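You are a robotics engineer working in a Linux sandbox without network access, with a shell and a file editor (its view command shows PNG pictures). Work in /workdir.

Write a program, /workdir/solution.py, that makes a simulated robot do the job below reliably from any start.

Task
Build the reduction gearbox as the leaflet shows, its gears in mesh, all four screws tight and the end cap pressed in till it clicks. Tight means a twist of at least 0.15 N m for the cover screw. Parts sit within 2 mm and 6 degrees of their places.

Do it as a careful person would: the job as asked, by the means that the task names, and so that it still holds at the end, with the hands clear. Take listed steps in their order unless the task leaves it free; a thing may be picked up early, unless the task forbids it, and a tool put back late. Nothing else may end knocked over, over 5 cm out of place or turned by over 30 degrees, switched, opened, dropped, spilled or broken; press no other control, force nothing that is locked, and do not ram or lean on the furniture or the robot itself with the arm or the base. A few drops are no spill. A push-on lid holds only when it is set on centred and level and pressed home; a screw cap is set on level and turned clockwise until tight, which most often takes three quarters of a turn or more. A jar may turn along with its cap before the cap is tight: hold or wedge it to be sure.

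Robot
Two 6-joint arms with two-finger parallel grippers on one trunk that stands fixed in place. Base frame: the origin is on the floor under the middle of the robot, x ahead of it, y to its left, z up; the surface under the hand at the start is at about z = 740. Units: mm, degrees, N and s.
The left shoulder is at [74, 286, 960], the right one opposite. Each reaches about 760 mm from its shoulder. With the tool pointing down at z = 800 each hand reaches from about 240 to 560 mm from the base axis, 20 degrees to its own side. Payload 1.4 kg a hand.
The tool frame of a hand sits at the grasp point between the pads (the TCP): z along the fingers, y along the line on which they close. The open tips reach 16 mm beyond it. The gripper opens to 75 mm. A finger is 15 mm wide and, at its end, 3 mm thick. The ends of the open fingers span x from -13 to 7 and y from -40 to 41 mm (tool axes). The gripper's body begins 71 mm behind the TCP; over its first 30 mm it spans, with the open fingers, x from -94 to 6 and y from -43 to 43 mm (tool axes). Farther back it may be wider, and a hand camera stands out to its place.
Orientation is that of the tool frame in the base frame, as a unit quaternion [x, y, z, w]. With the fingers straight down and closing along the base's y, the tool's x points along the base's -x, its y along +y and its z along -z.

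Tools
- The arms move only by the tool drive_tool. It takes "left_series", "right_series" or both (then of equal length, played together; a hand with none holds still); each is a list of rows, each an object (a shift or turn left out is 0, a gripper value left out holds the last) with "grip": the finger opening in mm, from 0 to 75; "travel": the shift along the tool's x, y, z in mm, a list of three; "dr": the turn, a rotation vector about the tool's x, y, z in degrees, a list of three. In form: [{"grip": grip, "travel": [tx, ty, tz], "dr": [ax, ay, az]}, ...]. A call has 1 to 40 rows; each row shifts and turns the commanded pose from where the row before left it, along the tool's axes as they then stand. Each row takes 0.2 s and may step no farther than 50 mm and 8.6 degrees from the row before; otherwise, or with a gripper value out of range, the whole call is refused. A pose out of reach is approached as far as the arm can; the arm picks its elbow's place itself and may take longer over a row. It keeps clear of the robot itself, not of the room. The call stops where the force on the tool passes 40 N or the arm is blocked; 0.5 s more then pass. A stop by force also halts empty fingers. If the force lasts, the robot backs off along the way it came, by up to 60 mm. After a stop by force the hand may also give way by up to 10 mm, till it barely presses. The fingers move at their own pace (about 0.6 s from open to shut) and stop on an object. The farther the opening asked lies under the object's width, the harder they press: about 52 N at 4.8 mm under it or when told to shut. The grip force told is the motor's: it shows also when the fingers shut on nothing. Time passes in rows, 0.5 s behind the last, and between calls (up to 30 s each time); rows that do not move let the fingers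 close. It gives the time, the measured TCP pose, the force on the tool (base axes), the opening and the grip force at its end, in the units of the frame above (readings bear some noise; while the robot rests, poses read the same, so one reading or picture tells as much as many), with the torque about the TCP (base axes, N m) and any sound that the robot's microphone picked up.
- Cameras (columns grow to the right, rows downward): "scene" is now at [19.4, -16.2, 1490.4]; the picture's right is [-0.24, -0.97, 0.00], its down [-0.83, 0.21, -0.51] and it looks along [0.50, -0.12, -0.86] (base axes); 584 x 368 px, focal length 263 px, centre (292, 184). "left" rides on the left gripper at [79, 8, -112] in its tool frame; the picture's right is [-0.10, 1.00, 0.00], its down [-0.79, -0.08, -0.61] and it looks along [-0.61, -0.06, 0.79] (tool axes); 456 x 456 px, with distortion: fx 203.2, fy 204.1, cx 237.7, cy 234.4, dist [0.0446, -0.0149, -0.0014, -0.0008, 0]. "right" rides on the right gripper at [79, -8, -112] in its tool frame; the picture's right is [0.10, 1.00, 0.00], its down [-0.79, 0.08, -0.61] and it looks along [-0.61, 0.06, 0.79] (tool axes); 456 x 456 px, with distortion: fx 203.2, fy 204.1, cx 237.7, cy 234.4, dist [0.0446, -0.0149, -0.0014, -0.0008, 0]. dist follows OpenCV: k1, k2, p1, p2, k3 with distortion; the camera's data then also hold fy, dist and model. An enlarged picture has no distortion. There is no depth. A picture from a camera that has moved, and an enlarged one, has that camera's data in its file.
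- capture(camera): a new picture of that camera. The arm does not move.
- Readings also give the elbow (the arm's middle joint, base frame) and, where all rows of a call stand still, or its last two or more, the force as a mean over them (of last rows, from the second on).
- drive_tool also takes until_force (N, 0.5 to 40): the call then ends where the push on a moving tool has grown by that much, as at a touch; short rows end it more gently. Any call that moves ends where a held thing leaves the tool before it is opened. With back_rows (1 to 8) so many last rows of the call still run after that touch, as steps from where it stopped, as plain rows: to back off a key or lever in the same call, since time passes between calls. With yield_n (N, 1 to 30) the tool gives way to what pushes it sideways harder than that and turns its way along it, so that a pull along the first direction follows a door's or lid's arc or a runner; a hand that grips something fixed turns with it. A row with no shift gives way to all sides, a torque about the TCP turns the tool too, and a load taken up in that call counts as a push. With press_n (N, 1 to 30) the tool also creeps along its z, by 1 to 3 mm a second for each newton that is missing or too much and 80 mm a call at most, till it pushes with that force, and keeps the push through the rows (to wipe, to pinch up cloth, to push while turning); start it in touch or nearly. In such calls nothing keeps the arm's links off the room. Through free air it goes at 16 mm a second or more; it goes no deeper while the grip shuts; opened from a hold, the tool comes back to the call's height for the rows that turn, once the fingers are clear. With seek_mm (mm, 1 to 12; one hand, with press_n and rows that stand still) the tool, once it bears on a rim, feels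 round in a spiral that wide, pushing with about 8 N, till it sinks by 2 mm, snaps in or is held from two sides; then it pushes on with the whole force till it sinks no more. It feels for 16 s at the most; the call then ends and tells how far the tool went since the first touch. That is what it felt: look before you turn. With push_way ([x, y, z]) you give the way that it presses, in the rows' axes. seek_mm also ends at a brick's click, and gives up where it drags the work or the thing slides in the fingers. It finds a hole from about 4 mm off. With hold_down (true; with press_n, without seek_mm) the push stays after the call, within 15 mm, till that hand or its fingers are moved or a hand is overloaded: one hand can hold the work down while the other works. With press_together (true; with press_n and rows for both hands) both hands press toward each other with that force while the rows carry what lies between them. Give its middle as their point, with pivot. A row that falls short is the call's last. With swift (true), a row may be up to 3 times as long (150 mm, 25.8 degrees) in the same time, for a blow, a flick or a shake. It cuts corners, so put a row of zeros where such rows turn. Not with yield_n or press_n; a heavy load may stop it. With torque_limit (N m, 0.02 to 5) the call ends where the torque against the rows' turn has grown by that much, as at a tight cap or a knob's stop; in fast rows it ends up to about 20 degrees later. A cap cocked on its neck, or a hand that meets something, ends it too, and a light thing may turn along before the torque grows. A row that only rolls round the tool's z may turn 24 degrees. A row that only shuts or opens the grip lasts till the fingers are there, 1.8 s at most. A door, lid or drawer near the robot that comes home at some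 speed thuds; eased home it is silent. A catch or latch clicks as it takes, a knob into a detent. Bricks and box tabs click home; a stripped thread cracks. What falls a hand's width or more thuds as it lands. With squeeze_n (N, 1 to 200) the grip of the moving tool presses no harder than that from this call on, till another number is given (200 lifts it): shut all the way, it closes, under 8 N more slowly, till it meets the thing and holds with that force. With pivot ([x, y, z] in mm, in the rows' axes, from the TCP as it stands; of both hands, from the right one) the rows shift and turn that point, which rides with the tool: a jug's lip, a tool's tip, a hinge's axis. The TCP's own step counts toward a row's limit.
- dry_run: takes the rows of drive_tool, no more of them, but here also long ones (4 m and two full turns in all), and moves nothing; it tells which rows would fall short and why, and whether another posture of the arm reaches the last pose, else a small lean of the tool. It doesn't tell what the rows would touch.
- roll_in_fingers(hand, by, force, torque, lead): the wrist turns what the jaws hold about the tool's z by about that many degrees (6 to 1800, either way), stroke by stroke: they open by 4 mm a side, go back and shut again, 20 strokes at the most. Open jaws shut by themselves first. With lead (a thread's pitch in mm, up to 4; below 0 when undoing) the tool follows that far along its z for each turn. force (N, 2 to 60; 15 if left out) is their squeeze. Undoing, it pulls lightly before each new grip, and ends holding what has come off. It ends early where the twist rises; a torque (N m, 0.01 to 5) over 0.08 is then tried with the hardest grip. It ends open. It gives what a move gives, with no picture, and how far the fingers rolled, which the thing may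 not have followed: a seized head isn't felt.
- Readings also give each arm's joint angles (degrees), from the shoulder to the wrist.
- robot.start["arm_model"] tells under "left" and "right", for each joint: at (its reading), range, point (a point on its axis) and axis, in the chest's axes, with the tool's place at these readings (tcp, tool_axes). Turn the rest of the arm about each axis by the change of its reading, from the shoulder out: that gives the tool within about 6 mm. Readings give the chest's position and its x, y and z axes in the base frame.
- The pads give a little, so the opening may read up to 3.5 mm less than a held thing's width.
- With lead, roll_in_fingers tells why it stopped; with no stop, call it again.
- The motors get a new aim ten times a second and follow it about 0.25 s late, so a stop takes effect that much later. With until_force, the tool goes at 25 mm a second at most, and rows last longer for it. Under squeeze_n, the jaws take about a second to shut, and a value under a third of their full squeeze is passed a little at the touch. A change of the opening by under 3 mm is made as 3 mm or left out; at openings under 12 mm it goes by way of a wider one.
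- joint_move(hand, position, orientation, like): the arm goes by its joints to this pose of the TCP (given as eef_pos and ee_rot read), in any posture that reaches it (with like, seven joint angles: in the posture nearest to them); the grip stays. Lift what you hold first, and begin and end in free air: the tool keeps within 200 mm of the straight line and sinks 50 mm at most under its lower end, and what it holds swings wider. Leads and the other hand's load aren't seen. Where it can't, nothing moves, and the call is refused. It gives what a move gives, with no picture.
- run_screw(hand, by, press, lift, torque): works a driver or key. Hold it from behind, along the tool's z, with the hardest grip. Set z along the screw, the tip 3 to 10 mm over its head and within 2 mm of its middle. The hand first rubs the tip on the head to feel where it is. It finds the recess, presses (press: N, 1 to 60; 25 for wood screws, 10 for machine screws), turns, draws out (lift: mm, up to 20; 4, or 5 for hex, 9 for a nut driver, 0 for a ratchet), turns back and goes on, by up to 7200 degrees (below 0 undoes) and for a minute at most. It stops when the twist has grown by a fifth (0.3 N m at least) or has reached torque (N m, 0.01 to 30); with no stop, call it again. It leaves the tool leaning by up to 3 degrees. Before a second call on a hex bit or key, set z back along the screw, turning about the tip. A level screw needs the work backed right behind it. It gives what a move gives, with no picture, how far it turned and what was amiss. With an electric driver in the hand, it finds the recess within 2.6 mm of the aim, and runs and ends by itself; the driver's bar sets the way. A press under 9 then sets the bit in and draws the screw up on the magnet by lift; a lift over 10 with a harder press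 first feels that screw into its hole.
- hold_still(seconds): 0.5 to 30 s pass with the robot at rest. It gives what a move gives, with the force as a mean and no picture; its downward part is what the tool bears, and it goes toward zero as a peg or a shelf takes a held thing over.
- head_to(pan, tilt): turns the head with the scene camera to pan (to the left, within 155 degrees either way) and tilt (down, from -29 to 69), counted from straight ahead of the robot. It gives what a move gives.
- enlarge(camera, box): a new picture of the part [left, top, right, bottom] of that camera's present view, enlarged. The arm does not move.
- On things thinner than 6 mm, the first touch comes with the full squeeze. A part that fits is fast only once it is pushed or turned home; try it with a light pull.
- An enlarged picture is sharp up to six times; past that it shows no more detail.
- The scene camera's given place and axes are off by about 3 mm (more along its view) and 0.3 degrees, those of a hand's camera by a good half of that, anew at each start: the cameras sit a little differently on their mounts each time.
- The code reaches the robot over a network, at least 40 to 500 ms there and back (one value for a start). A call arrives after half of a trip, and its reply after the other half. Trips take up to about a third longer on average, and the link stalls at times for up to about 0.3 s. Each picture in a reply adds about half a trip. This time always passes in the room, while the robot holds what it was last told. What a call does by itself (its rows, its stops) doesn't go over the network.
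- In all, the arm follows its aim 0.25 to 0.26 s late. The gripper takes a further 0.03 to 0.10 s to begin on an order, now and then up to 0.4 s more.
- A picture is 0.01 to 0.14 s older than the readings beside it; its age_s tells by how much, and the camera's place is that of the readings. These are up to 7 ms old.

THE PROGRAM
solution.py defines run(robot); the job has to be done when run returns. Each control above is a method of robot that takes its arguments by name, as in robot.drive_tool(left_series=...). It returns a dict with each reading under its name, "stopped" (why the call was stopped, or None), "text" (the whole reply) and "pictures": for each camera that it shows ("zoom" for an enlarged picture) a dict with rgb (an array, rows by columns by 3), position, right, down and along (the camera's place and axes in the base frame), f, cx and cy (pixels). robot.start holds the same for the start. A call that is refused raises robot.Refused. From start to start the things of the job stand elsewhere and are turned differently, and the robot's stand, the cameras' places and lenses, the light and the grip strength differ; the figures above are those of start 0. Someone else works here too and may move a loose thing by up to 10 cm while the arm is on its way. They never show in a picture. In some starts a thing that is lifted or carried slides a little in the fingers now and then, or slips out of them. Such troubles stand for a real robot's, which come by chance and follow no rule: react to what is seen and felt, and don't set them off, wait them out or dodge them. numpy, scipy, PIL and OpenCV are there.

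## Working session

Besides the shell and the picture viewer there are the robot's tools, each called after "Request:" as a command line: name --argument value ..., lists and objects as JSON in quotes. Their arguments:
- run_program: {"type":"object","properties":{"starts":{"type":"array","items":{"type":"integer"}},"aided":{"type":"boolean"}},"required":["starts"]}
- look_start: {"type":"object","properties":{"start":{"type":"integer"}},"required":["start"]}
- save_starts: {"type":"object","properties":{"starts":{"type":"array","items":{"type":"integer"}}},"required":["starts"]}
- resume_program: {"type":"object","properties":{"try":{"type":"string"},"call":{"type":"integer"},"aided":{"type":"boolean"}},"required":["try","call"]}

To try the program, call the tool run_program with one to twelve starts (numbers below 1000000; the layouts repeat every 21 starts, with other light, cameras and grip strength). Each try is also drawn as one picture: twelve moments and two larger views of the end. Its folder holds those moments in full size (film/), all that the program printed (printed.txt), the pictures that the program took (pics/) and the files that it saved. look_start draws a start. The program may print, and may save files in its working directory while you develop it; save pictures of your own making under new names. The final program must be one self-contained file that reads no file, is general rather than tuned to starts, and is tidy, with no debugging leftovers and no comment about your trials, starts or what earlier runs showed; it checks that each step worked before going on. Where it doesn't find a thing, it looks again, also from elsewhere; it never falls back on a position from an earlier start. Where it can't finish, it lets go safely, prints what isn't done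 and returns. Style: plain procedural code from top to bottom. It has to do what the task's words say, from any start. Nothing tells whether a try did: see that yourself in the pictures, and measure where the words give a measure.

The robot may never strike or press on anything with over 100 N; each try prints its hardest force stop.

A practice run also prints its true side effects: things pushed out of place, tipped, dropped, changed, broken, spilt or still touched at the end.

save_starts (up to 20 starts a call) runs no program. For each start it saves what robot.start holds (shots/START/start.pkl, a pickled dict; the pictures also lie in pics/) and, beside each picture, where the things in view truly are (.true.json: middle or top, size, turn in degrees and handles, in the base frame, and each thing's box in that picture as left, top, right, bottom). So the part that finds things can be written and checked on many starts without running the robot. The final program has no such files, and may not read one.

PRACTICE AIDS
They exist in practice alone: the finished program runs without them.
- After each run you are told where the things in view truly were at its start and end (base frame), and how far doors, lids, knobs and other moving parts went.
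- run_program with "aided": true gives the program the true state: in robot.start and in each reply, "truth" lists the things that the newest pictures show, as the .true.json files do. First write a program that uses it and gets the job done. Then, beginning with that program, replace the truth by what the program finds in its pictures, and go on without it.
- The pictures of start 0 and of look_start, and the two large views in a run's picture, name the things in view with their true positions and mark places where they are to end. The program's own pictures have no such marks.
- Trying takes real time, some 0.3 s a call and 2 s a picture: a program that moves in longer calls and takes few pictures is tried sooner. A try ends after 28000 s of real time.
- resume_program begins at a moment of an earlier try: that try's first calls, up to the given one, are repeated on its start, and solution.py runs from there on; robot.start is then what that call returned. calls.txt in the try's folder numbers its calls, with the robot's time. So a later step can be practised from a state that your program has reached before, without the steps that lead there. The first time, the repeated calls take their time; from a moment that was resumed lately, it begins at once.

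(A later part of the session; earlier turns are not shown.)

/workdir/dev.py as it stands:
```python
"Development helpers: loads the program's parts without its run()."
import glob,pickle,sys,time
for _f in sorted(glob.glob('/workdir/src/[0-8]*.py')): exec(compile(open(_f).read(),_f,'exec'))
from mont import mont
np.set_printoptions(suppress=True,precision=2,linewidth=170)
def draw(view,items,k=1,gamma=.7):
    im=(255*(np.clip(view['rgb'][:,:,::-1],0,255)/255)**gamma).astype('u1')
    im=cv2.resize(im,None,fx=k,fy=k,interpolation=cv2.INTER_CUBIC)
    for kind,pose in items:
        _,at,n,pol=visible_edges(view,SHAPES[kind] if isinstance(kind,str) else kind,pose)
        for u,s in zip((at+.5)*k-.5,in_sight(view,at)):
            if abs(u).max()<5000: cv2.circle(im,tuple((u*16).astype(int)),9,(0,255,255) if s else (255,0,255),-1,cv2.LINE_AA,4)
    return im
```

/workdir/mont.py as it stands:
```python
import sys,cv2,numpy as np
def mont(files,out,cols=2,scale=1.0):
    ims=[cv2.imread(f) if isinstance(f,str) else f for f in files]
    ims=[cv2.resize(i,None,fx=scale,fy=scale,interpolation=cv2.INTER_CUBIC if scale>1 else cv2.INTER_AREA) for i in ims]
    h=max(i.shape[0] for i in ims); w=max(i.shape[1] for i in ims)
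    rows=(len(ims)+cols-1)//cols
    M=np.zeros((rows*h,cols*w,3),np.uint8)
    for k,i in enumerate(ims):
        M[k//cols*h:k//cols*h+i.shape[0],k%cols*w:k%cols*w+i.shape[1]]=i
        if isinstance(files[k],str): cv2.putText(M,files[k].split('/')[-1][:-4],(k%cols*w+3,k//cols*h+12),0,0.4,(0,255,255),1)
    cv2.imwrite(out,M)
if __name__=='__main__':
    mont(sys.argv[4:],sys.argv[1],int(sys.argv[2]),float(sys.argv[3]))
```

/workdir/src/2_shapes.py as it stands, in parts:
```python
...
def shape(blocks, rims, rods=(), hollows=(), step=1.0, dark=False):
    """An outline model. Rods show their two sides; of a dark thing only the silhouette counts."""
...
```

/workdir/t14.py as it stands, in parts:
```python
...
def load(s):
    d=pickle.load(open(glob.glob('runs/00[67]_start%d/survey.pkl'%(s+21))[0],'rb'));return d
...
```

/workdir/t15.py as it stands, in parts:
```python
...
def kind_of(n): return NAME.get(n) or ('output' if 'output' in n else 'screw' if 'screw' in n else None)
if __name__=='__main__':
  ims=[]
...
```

Request:
run_program --starts '[23,26,21,37]'

```text
start 23: the program ran to its end; ended at 88 s after 34 calls; force stops 0; side effects: none; picture: runs/010_start23/film.png
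truly, at the start (base frame, mm): gearbox housing middle [499.0, 4.0, 769.0], turned -90.0 degrees; sealed bearing middle [356.0, -37.0, 744.0], turned -177.0 degrees; sealed bearing middle [471.0, 348.0, 744.0], turned 59.0 degrees; sealed bearing middle [603.0, 122.0, 744.0], turned -168.0 degrees; sealed bearing middle [413.0, 320.0, 744.0], turned 167.0 degrees; sealed bearing middle [456.0, 142.0, 744.0], turned -127.0 degrees; sealed bearing middle [388.0, 78.0, 744.0], turned 67.0 degrees; output shaft middle [394.0, 400.0, 780.0], turned 21.0 degrees; cluster gear shaft middle [612.0, -16.0, 768.0], turned -22.0 degrees; input pinion shaft middle [427.0, 246.0, 780.0], turned 84.0 degrees; gearbox cover middle [719.0, -311.0, 749.0], turned -176.0 degrees; end cap middle [470.0, -126.0, 746.0], turned -100.0 degrees; cover screw middle [556.0, -136.0, 745.0], turned -12.0 degrees; cover screw middle [400.0, -228.0, 756.0], turned -90.0 degrees; cover screw middle [400.0, -272.0, 756.0], turned -90.0 degrees; cover screw middle [330.0, -384.0, 745.0], turned -168.0 degrees
truly, at the end (base frame, mm): gearbox housing middle [499.0, 4.0, 769.0], turned -90.0 degrees; sealed bearing middle [356.0, -37.0, 744.0], turned -177.0 degrees; sealed bearing middle [471.0, 348.0, 744.0], turned 59.0 degrees; sealed bearing middle [603.0, 122.0, 744.0], turned -168.0 degrees; sealed bearing middle [413.0, 320.0, 744.0], turned 167.0 degrees; sealed bearing middle [456.0, 142.0, 744.0], turned -127.0 degrees; sealed bearing middle [388.0, 78.0, 744.0], turned 67.0 degrees; output shaft middle [394.0, 400.0, 780.0], turned 21.0 degrees; cluster gear shaft middle [612.0, -16.0, 768.0], turned -22.0 degrees; input pinion shaft middle [427.0, 246.0, 780.0], turned 84.0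 degrees; gearbox cover middle [719.0, -311.0, 749.0], turned -176.0 degrees; end cap middle [470.0, -126.0, 746.0], turned -100.0 degrees; cover screw middle [556.0, -136.0, 745.0], turned -12.0 degrees
/workdir/runs/010_start23 True
[13 33s] left mount True 0.885 [-0.7  -0.48  0.19  0.12  0.   -0.1 ]
[14 33s] left miss [0.14] off [-0.17  0.49 -0.27  0.81  0.34  0.09] [498.95   4.35 740.     0.     0.    89.73]
[16 37s] left miss [0.55 0.65] off [-0.07  0.23  0.21  0.54  0.49  0.39] [497.7    4.78 740.     0.     0.    90.  ]
[18 42s] left miss [0.48 0.9  0.85] off [0.04 0.13 0.21 0.71 0.63 0.64] [497.08   5.08 740.     0.     0.    90.14]
[20 47s] left miss [0.42 1.1  1.76 1.18] off [-0.17  0.31  0.03  0.73  0.35  0.26] [497.71   4.76 740.     0.     0.    89.89]
[22 52s] left miss [0.87 1.31 2.7  0.65 3.28] off [-0.29  0.43 -0.05  0.63  0.09  0.01] [498.37   4.14 740.     0.     0.    89.74]
[25 66s] right mount True 0.985 [-0.36  0.61  0.04  0.04 -0.05 -0.04]
[26 66s] right miss [0.87 1.22 2.67 0.7  3.2  0.32] off [ 1.   -0.56  0.71 -1.5   1.17 -1.58] [500.59   7.1  740.     0.     0.    90.19]
[28 73s] right miss [0.84 1.3  2.5  0.82 3.17 1.33 0.6 ] off [ 0.74  0.15 -0.02 -1.12  0.73 -2.12] [501.11   7.71 740.     0.     0.    90.43]
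[30 78s] right miss [0.84 1.29 2.51 0.81 3.17 0.98 0.94 0.99] off [ 0.86  0.31 -0.3  -1.04  0.82 -2.16] [501.53   8.37 740.     0.     0.    90.51]
[32 83s] right miss [0.83 1.34 2.47 0.85 3.16 0.79 1.09 1.3  0.86] off [ 0.87  0.26 -0.21 -1.09  0.88 -2.14] [501.55   8.36 740.     0.     0.    90.55]
[34 87s] right miss [0.82 1.36 2.44 0.87 3.15 0.93 1.03 1.49 0.61 1.34] off [ 0.91  0.26 -0.29 -0.96  0.91 -2.1 ] [501.54   8.3  740.     0.     0.    90.57]
housing [501.1   8.2 768.4] 0.0
cover [ 726.5 -304.8  749. ] 0.0
bearing [410.9 323.5 744. ] 0.0
bearing [602.8 127.6 744. ] 0.0
bearing [468.3 353.2 744. ] 0.0
bearing [455.4 146.4 744. ] 0.0
bearing [389.1  81.1 744. ] 0.0
bearing [358.4 -34.7 744. ] 0.0
cluster [613.6 -10.5 767.7] 1.0
output [390.6 404.  780.1] 0.0
cap [ 473.3 -121.8  745.8] 0.0
pinion [425.9 249.9 779.9] 1.0
screw [ 405.2 -269.4  756. ] 0.0
screw [ 336.3 -382.5  745.3] 78.0
screw [ 404.8 -225.5  756. ] 0.0
screw [ 558.6 -131.   745.7] 77.0
[34 87s] saved prepared

start 26: the program ran to its end; ended at 68 s after 34 calls; force stops 0; side effects: none; picture: runs/010_start26/film.png
truly, at the start (base frame, mm): gearbox housing middle [682.0, -65.0, 769.0], turned -43.0 degrees; sealed bearing middle [499.0, 51.0, 744.0], turned -63.0 degrees; sealed bearing middle [412.0, 68.0, 744.0], turned 170.0 degrees; sealed bearing middle [563.0, 217.0, 744.0], turned -121.0 degrees; sealed bearing middle [619.0, 341.0, 744.0], turned 72.0 degrees; sealed bearing middle [783.0, 262.0, 744.0], turned -81.0 degrees; sealed bearing middle [445.0, 220.0, 744.0], turned -6.0 degrees; output shaft middle [763.0, 90.0, 780.0], turned 96.0 degrees; cluster gear shaft middle [517.0, 75.0, 768.0], turned -122.0 degrees; input pinion shaft middle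 [508.0, 284.0, 780.0], turned -166.0 degrees; gearbox cover middle [688.0, -358.0, 749.0], turned -80.0 degrees; end cap middle [532.0, -14.0, 746.0], turned -160.0 degrees; cover screw middle [550.0, -165.0, 745.0], turned -17.0 degrees; cover screw middle [534.0, -281.0, 746.0], turned 27.0 degrees; cover screw middle [473.0, -315.0, 746.0], turned 44.0 degrees; cover screw middle [474.0, -365.0, 745.0], turned -112.0 degrees
truly, at the end (base frame, mm): gearbox housing middle [682.0, -65.0, 769.0], turned -43.0 degrees; sealed bearing middle [499.0, 51.0, 744.0], turned -63.0 degrees; sealed bearing middle [412.0, 68.0, 744.0], turned 170.0 degrees; sealed bearing middle [563.0, 217.0, 744.0], turned -121.0 degrees; sealed bearing middle [619.0, 341.0, 744.0], turned 72.0 degrees; sealed bearing middle [783.0, 262.0, 744.0], turned -81.0 degrees; sealed bearing middle [445.0, 220.0, 744.0], turned -6.0 degrees; output shaft middle [763.0, 90.0, 780.0], turned 96.0 degrees; cluster gear shaft middle [517.0, 75.0, 768.0], turned -122.0 degrees; input pinion shaft middle [508.0, 284.0, 780.0], turned -166.0 degrees; gearbox cover middle [688.0, -358.0, 749.0], turned -80.0 degrees; end cap middle [532.0, -14.0, 746.0], turned -160.0 degrees; cover screw middle [550.0, -165.0, 745.0], turned -17.0 degrees; cover screw middle [534.0, -281.0, 746.0], turned 27.0 degrees; cover screw middle [473.0, -315.0, 746.0], turned 44.0 degrees; cover screw middle [474.0, -365.0, 745.0], turned -112.0 degrees
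/workdir/runs/010_start26 True
[13 29s] left mount True 0.985 [ 2.14  0.8  -0.14  0.12 -0.04 -0.08]
[14 29s] left miss [0.23] off [ 0.35 -0.15  0.2  -0.88  0.22 -0.46] [682.3  -70.76 740.     0.     0.   135.54]
[16 32s] left miss [1.25 1.21] off [ 0.67  1.3  -2.31 -0.01  0.37  0.49] [687.56 -74.46 740.     0.     0.   136.26]
[18 34s] left miss [1.81 0.69 0.53] off [ 0.62  1.62 -2.88  0.32  0.25  0.53] [688.19 -74.41 740.     0.     0.   136.34]
[20 37s] left miss [2.24 1.11 0.93 1.56] off [ 0.75  0.44 -0.66 -0.74  0.57  1.29] [686.24 -73.11 740.     0.     0.   136.94]
[22 40s] left miss [1.84 1.18 1.18 3.16 2.5 ] off [ 0.56  0.83 -1.33 -0.43  0.33  0.67] [686.92 -72.71 740.     0.     0.   136.51]
[25 54s] right mount True 0.995 [-1.8   1.45  2.82  0.1  -0.09 -0.1 ]
[26 54s] right miss [1.85 1.17 1.17 3.14 2.51 0.13] off [-0.15  0.17 -0.28  0.11  1.91  0.36] [686.6  -73.19 740.     0.     0.   136.48]
[28 57s] right miss [1.79 1.23 1.22 3.19 2.45 0.47 0.49] off [-0.1   0.12 -0.1  -0.11  1.89  0.38] [686.92 -72.71 740.     0.     0.   136.45]
[30 60s] right miss [1.77 1.26 1.24 3.13 2.44 0.65 0.33 0.57] off [-0.07 -0.11  0.34 -0.38  2.    0.44] [686.36 -73.44 740.     0.     0.   136.34]
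[32 64s] right miss [1.71 1.32 1.3  3.19 2.37 0.63 0.36 0.61 0.87] off [-0.    0.02  0.17 -0.34  2.03  0.54] [686.69 -72.95 740.     0.     0.   136.32]
[34 68s] right miss [1.74 1.29 1.27 3.15 2.41 0.76 0.34 0.68 0.82 0.56] off [-0.05 -0.03  0.25 -0.34  2.01  0.46] [686.43 -73.32 740.     0.     0.   136.32]
housing [686.1 -73.3 768.4] 0.0
cover [ 689.8 -366.4  749. ] 0.0
bearing [625.6 333.4 744. ] 0.0
bearing [568.3 209.8 744. ] 0.0
bearing [450.5 213.7 744. ] 0.0
bearing [503.9  44.5 744. ] 0.0
bearing [788.9 253.3 744. ] 0.0
bearing [416.9  62.3 744. ] 0.0
cluster [523.3  68.7 767.6] 2.0
output [768.8  81.9 780.2] 0.0
cap [536.5 -20.9 745.8] 0.0
pinion [515. 278. 780.] 0.0
screw [ 475.7 -370.8  745.4] 76.0
screw [ 535.4 -288.4  745.7] 77.0
screw [ 552.5 -172.1  746. ] 79.0
screw [ 474.8 -321.6  745.5] 79.0
[34 68s] saved prepared

start 21: the program ran to its end; ended at 79 s after 34 calls; force stops 0; side effects: none; picture: runs/010_start21/film.png
truly, at the start (base frame, mm): gearbox housing middle [469.0, -63.0, 769.0], turned 88.0 degrees; sealed bearing middle [578.0, -189.0, 744.0], turned 119.0 degrees; sealed bearing middle [444.0, 195.0, 744.0], turned 5.0 degrees; sealed bearing middle [559.0, 20.0, 744.0], turned 156.0 degrees; sealed bearing middle [667.0, 161.0, 744.0], turned 147.0 degrees; sealed bearing middle [376.0, -101.0, 744.0], turned -180.0 degrees; sealed bearing middle [343.0, 103.0, 744.0], turned -141.0 degrees; output shaft middle [454.0, 106.0, 780.0], turned 137.0 degrees; cluster gear shaft middle [637.0, -114.0, 768.0], turned 160.0 degrees; input pinion shaft middle [340.0, 192.0, 780.0], turned -163.0 degrees; gearbox cover middle [607.0, -382.0, 749.0], turned 105.0 degrees; end cap middle [376.0, -244.0,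 746.0], turned -134.0 degrees; cover screw middle [461.0, -305.0, 745.0], turned 116.0 degrees; cover screw middle [493.0, -376.0, 745.0], turned 0.0 degrees; cover screw middle [377.0, -423.0, 745.0], turned 1.0 degrees; cover screw middle [591.0, -543.0, 745.0], turned -170.0 degrees
truly, at the end (base frame, mm): gearbox housing middle [469.0, -63.0, 769.0], turned 88.0 degrees; sealed bearing middle [578.0, -189.0, 744.0], turned 119.0 degrees; sealed bearing middle [444.0, 195.0, 744.0], turned 5.0 degrees; sealed bearing middle [559.0, 20.0, 744.0], turned 156.0 degrees; sealed bearing middle [667.0, 161.0, 744.0], turned 147.0 degrees; sealed bearing middle [376.0, -101.0, 744.0], turned -180.0 degrees; sealed bearing middle [343.0, 103.0, 744.0], turned -141.0 degrees; output shaft middle [454.0, 106.0, 780.0], turned 137.0 degrees; cluster gear shaft middle [637.0, -114.0, 768.0], turned 160.0 degrees; input pinion shaft middle [340.0, 192.0, 780.0], turned -163.0 degrees; gearbox cover middle [607.0, -382.0, 749.0], turned 105.0 degrees; end cap middle [376.0, -244.0, 746.0], turned -134.0 degrees; cover screw middle [461.0, -305.0, 745.0], turned 116.0 degrees; cover screw middle [493.0, -376.0, 745.0], turned 0.0 degrees; cover screw middle [377.0, -423.0, 745.0], turned 1.0 degrees; cover screw middle [591.0, -543.0, 745.0], turned -170.0 degrees
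/workdir/runs/010_start21 True
[13 30s] left mount True 0.99 [-1.34  0.17 -0.11  0.02  0.    0.  ]
[16 33s] left miss [0.5] off [ 0.25 -1.12  0.94 -3.62  0.88 -1.23] [481.08 -61.2  740.     0.     0.    87.03]
[18 36s] left miss [1.26 1.17] off [ 0.13  0.58 -1.37 -2.75  0.77 -1.58] [485.61 -64.1  740.     0.     0.    86.81]
[20 41s] left miss [1.85 1.85 1.31] off [ 0.18  0.2  -0.39 -3.62  0.74 -0.98] [485.52 -64.41 740.     0.     0.    87.32]
[22 44s] left miss [1.6  3.13 1.72 1.96] off [ 0.01  0.29 -0.39 -3.84  0.44 -1.26] [486.68 -65.24 740.     0.     0.    87.22]
[25 59s] right mount True 0.94 [ 1.73  0.25 -1.05 -0.11  0.02  0.06]
[26 59s] right miss [1.58 3.12 1.76 1.91 0.05] off [-0.55  0.22 -0.97 -2.55  0.07  0.98] [486.31 -65.75 740.     0.     0.    87.19]
[28 64s] right miss [1.58 3.02 1.82 1.74 0.9  0.78] off [-0.97 -0.77  0.92 -3.15  0.01  0.72] [483.41 -69.09 740.     0.     0.    86.9 ]
[30 70s] right miss [1.56 3.08 1.81 1.82 0.57 1.15 0.92] off [-1.01 -0.87  1.22 -3.46 -0.03  0.84] [483.49 -69.07 740.     0.     0.    86.83]
[32 74s] right miss [ 1.59  3.22  1.67  2.09  1.1   1.57  1.3  16.55] off [-0.83 -0.61  0.73 -3.35 -0.07  0.98] [484.88 -67.36 740.     0.     0.    86.82]
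[34 79s] right miss [ 1.59  3.17  1.7   2.01  1.64  1.36  1.73 16.32  1.41] off [-0.84 -0.65  0.78 -3.28 -0.06  0.93] [484.69 -67.55 740.     0.     0.    86.86]
housing [483.8 -67.5 768.4] 0.0
cover [ 617.7 -389.   749. ] 0.0
bearing [684.1 154.3 744. ] 0.0
bearing [ 591.1 -194.9  744. ] 0.0
bearing [463.5 190.9 744. ] 0.0
bearing [360.6 100.9 744. ] 0.0
bearing [575.3  14.8 744. ] 0.0
bearing [ 391.3 -103.9  744. ] 0.0
cluster [ 652.  -120.9  767.7] 1.0
output [472.  103.  779.6] 0.0
cap [ 388.8 -246.9  745.9] 0.0
pinion [359.4 191.1 779.9] 1.0
screw [ 599.4 -549.8  745.6] 79.0
screw [ 504.3 -381.5  745.3] 79.0
screw [ 386.8 -426.7  745.8] 79.0
screw [ 472.8 -309.3  745.7] 79.0
[34 79s] saved prepared

start 37: the program ran to its end; ended at 77 s after 34 calls; force stops 0; side effects: none; picture: runs/010_start37/film.png
truly, at the start (base frame, mm): gearbox housing middle [592.0, 43.0, 769.0], turned -124.0 degrees; sealed bearing middle [382.0, -93.0, 744.0], turned 38.0 degrees; sealed bearing middle [499.0, 416.0, 744.0], turned 91.0 degrees; sealed bearing middle [412.0, 9.0, 744.0], turned -67.0 degrees; sealed bearing middle [420.0, 323.0, 744.0], turned -87.0 degrees; sealed bearing middle [368.0, 168.0, 744.0], turned 179.0 degrees; output shaft middle [654.0, -144.0, 780.0], turned -164.0 degrees; cluster gear shaft middle [374.0, 94.0, 768.0], turned -59.0 degrees; gearbox cover middle [729.0, -290.0, 749.0], turned 0.0 degrees; end cap middle [510.0, -124.0, 746.0], turned -86.0 degrees; cover screw middle [569.0, -207.0, 745.0], turned -17.0 degrees; cover screw middle [461.0, -208.0, 745.0], turned 173.0 degrees; cover screw middle [403.0, -396.0, 745.0], turned 146.0 degrees; red hex key middle [490.0, -340.0, 796.0], turned -90.0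 degrees
truly, at the end (base frame, mm): gearbox housing middle [592.0, 43.0, 769.0], turned -124.0 degrees; sealed bearing middle [382.0, -93.0, 744.0], turned 38.0 degrees; sealed bearing middle [499.0, 416.0, 744.0], turned 91.0 degrees; sealed bearing middle [412.0, 9.0, 744.0], turned -67.0 degrees; sealed bearing middle [420.0, 323.0, 744.0], turned -87.0 degrees; sealed bearing middle [368.0, 168.0, 744.0], turned 179.0 degrees; sealed bearing middle [526.0, 356.0, 744.0], turned 170.0 degrees; output shaft middle [654.0, -144.0, 780.0], turned -164.0 degrees; cluster gear shaft middle [374.0, 94.0, 768.0], turned -59.0 degrees; input pinion shaft middle [510.0, 294.0, 780.0], turned 118.0 degrees; gearbox cover middle [729.0, -290.0, 749.0], turned 0.0 degrees; end cap middle [510.0, -124.0, 746.0], turned -86.0 degrees; cover screw middle [583.0, -127.0, 745.0], turned -135.0 degrees; cover screw middle [569.0, -207.0, 745.0], turned -17.0 degrees; cover screw middle [461.0, -208.0, 745.0], turned 173.0 degrees; red hex key middle [490.0, -340.0, 796.0], turned -90.0 degrees
/workdir/runs/010_start37 True
[13 30s] left mount True 0.98 [-0.53 -1.9   0.28 -0.04 -0.01  0.03]
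[14 30s] left miss [0.14] off [ 1.68  1.22  0.19 -0.98  1.87 -0.54] [590.02  44.63 740.     0.     0.    55.36]
[16 33s] left miss [8.55 3.74] off [-0.32  1.38 -1.61  3.24  0.17 -4.57] [584.59  48.16 740.     0.     0.    54.36]
[18 38s] left miss [12.46  4.21  1.51] off [-0.07  0.29  0.1   2.12  0.76 -2.78] [584.72  46.92 740.     0.     0.    55.71]
[20 41s] left miss [12.18  2.39  1.7   2.48] off [ 0.11  0.38  0.09  1.8   0.75 -2.18] [586.22  45.69 740.     0.     0.    56.35]
[22 45s] left miss [12.3   2.53  2.15  2.5   1.14] off [-0.    0.59 -0.21  1.95  0.63 -2.56] [586.85  45.64 740.     0.     0.    56.09]
[25 58s] right mount True 1.0 [-3.51  1.49  2.95 -0.06 -0.04  0.01]
[26 58s] right miss [12.2   2.42  1.85  2.41  1.11  0.48] off [ 1.7  -0.21  0.37 -2.65 -0.14 -1.17] [593.27  58.12 740.     0.     0.    57.57]
[28 63s] right miss [12.3   2.54  2.14  2.51  1.1   1.1   0.95] off [ 1.78 -0.09  0.07 -2.51 -0.02 -1.01] [593.35  59.13 740.     0.     0.    57.55]
[30 67s] right miss [12.2   2.41  1.86  2.4   1.12  1.31  0.65  0.55] off [ 1.63  0.12 -0.24 -2.25 -0.16 -1.31] [593.35  59.01 740.     0.     0.    57.67]
[32 72s] right miss [12.11  2.25  1.63  2.26  1.27  1.59  0.98  0.41  0.82] off [ 1.5   0.3  -0.5  -2.04 -0.34 -1.59] [593.39  58.78 740.     0.     0.    57.78]
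[34 76s] right miss [12.08  2.19  1.66  2.21  1.33  1.3   1.21  0.53  0.98  1.56] off [ 1.4  -0.05  0.14 -2.26 -0.29 -1.55] [592.64  57.15 740.     0.     0.    57.66]
housing [592.9  57.1 768.4] 0.0
cover [ 739.4 -273.1  749. ] 0.0
bearing [490.  428.4 744. ] 0.0
bearing [518.7 369.  744. ] 0.0
bearing [413.8 332.4 744. ] 0.0
bearing [412.8  18.8 744. ] 0.0
bearing [366.3 176.1 744. ] 0.0
bearing [385.1 -83.1 744. ] 0.0
cluster [373.8 103.3 767.1] 1.0
output [ 659.4 -127.9  779.8] 0.0
cap [ 514.7 -111.7  745.8] 0.0
pinion [505.1 306.9 779.9] 0.0
screw [ 586.8 -112.4  745.8] 79.0
screw [ 575.4 -192.4  745.8] 79.0
screw [ 413.1 -385.6  746.1] 77.0
screw [ 467.4 -196.8  745.7] 78.0
[34 76s] saved prepared
```

```bash
cd /workdir; cat > show.py <<'E'
"python show.py RUNDIR n1 n2 ... : overlays the best fits of these calls' pictures -> v/a.png"
from dev import *
import os
def overlay(run,n,k=1,F=None):
    F=F if F is not None else pickle.load(open(run+'/fits.pkl','rb'))
    f=glob.glob('%s/pics/%03d_*.png'%(run,n))[0]
    rgb=cv2.imread(f)[:,:,::-1].astype('f4');mine=[x for x in F if x[0]==n];best={}
    for x in mine:
        key=x[1] if isinstance(x[1],str) else 'other'
        if key not in best or x[6]>=best[key][6]-.03: best[key]=x
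    if not mine: im=cv2.resize((255*(rgb[:,:,::-1]/255)**.7).astype('u1'),None,fx=k,fy=k)
    else:
        x=mine[0];view=dict(rgb=rgb,pose=x[2],f=x[3],centre=x[4],free=np.ones(rgb.shape[:2],'f4'),floor=-np.inf)
        im=draw(view,[(b[1],b[5]) for b in best.values()],k)
    cv2.putText(im,'%d '%n+' '.join('%s %.2f'%(key,b[6]) for key,b in best.items()),(4,14),0,.5,(255,255,255),1,cv2.LINE_AA)
    return im
if __name__=='__main__':
    ims=[];k=1;cols=4
    for a in sys.argv[1:]:
        if a[0]=='k': k=float(a[1:])
        elif a[0]=='c': cols=int(a[1:])
        elif '_' in a: run=glob.glob('runs/'+a.replace('_','_start'))[0]
        elif '-' in a:
            lo,hi=map(int,a.split('-'));ims+=[overlay(run,n,k) for n in range(lo,hi+1) if glob.glob('%s/pics/%03d_*.png'%(run,n))]
        else: ims.append(overlay(run,int(a),k))
    mont(ims,'v/a.png',cols,1)
E
python show.py 010_21 14 16 32 34 010_37 14 16 010_23 18 22
```

```text
Traceback (most recent call last):
  File "/workdir/show.py", line 25, in <module>
    else: ims.append(overlay(run,int(a),k))
                     ~~~~~~~^^^^^^^^^^^^^^
  File "/workdir/show.py", line 6, in overlay
    f=glob.glob('%s/pics/%03d_*.png'%(run,n))[0]
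      ~~~~~~~~~~~~~~~~~~~~~~~~~~~~~~~~~~~~~~~^^^
IndexError: list index out of range
```

View /workdir/v/a.png

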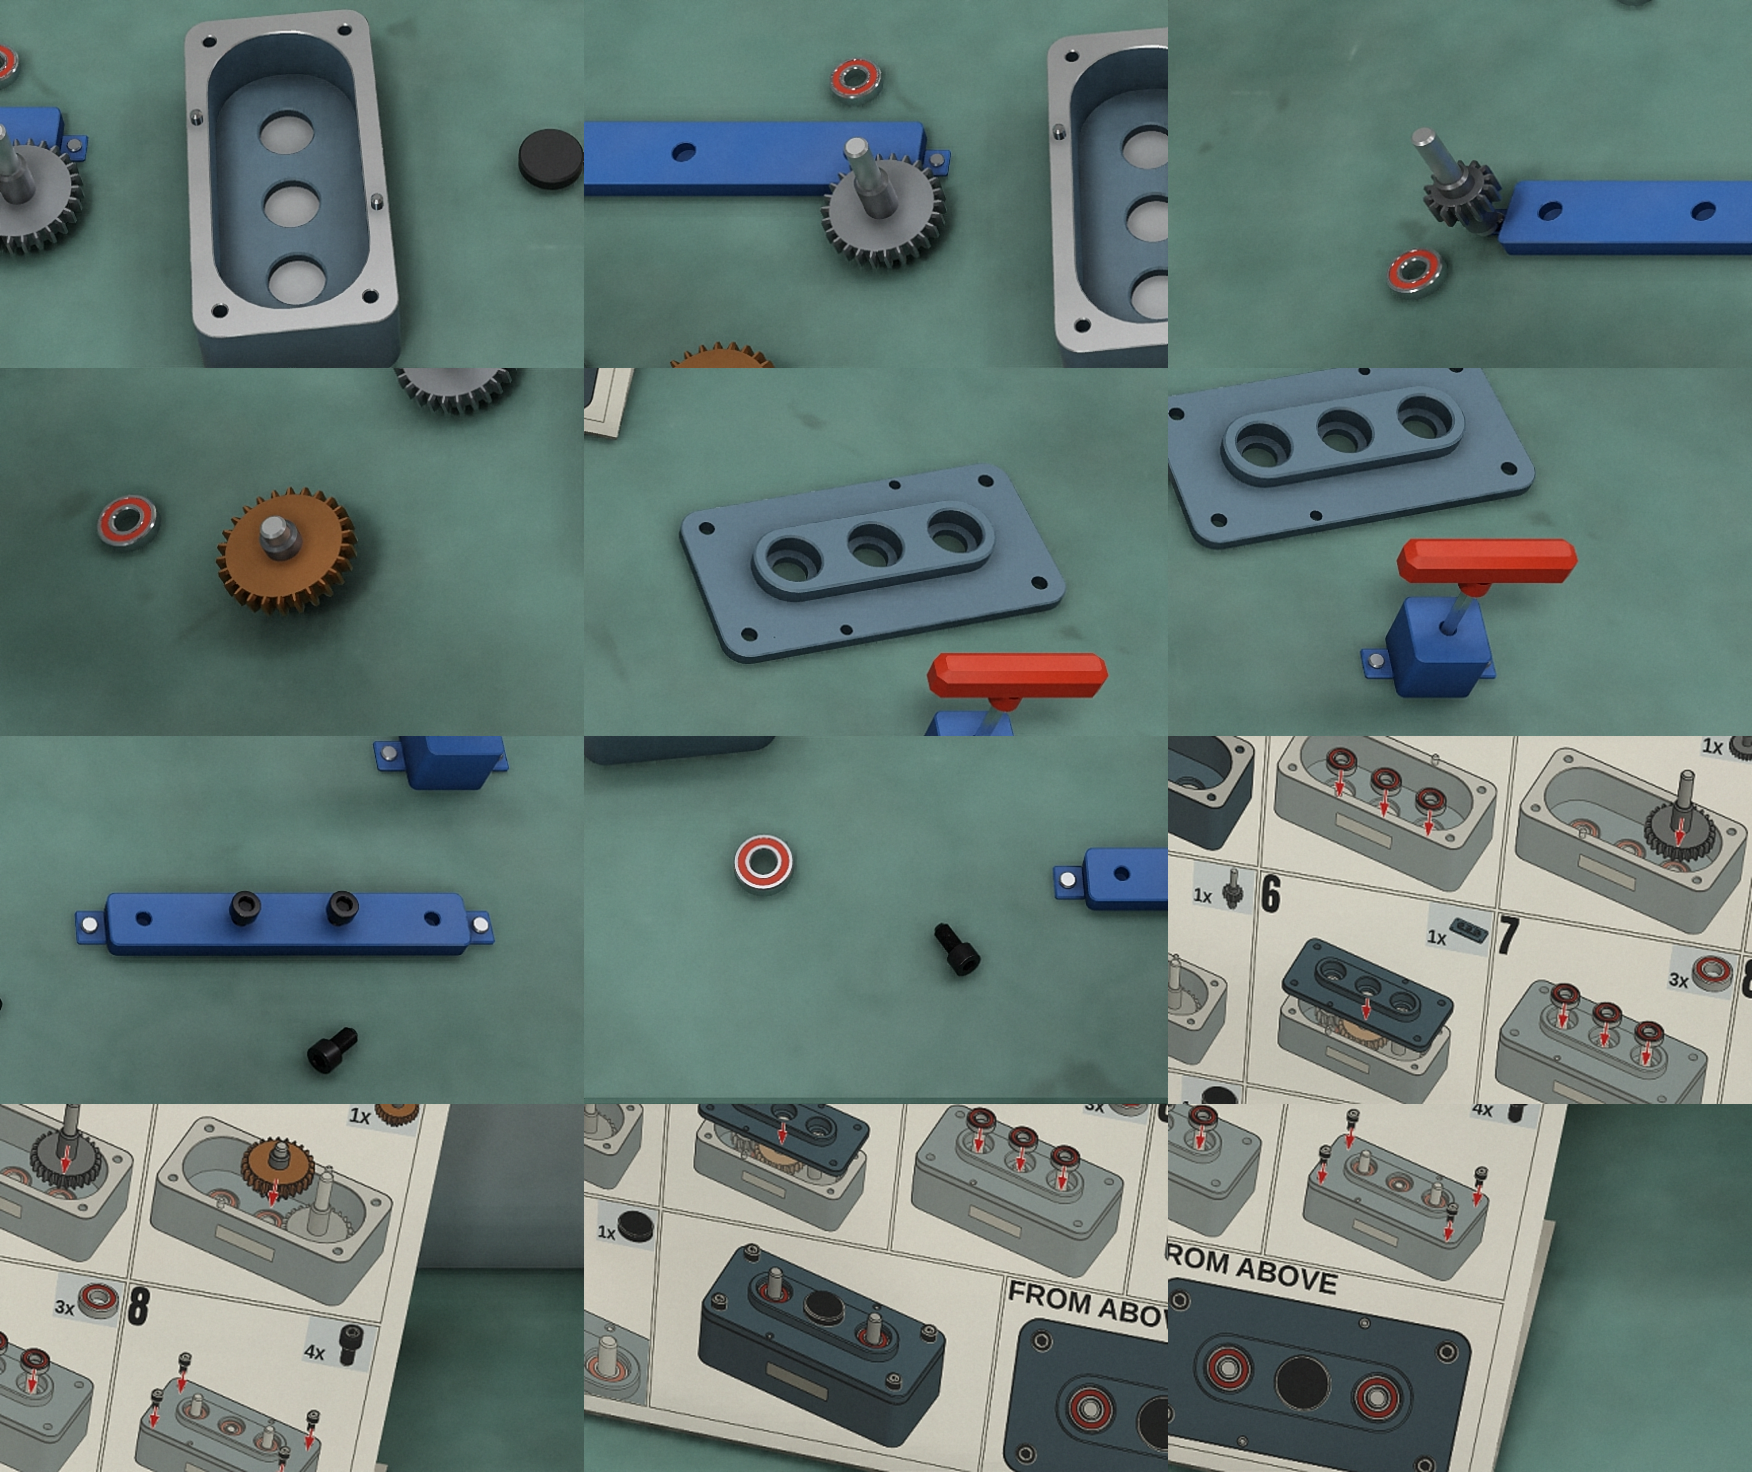

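```bash
cd /workdir; ls runs/010_start21/pics | tr '\n' ' '; head -16 runs/010_start21/calls.txt
```

```text
000_left.json 000_left.png 000_right.json 000_right.png 000_scene.json 000_scene.png 002_scene.json 002_scene.png 006_zoom.json 006_zoom.png 007_zoom.json 007_zoom.png 008_zoom.json 008_zoom.png 009_zoom.json 009_zoom.png 010_zoom.json 010_zoom.png 012_zoom.json 012_zoom.png 013_zoom.json 013_zoom.png 017_zoom.json 017_zoom.png 018_zoom.json 018_zoom.png 020_zoom.json 020_zoom.png 023_zoom.json 023_zoom.png 025_zoom.json 025_zoom.png 028_zoom.json 028_zoom.png 033_zoom.json 033_zoom.png 034_zoom.json 034_zoom.png 036_zoom.json 036_zoom.png 040_zoom.json 040_zoom.png 042_zoom.json 042_zoom.png 045_zoom.json 045_zoom.png 1 1.4 s head_to
2 1.6 s capture
3 6.6 s drive_tool
4 10.4 s drive_tool
5 10.6 s enlarge
6 10.9 s enlarge
7 11.3 s enlarge
8 11.6 s enlarge
9 11.9 s enlarge
10 12.2 s enlarge
11 23.9 s enlarge
12 29.6 s drive_tool
13 29.8 s enlarge
14 30.1 s enlarge
15 33.0 s drive_tool
16 33.3 s enlarge
```

```bash
cd /workdir; python - <<'E'
s=open('show.py').read()
s=s.replace("def overlay(","""def files(run):
    ns=[int(l.split()[0]) for l in open(run+'/calls.txt') if 'enlarge' in l];fs=sorted(glob.glob(run+'/pics/*_zoom.png'),key=lambda f:int(os.path.basename(f).split('_')[0]))
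    return dict(zip(ns[::-1],fs[::-1]))
def overlay(""").replace("glob.glob('%s/pics/%03d_*.png'%(run,n))[0]","files(run)[n]").replace("glob.glob('%s/pics/%03d_*.png'%(run,n))]","n in files(run)]")
open('show.py','w').write(s)
E
python show.py 010_21 14 16 32 34 010_37 14 16 010_23 18 22
```

```text
(no output)
```

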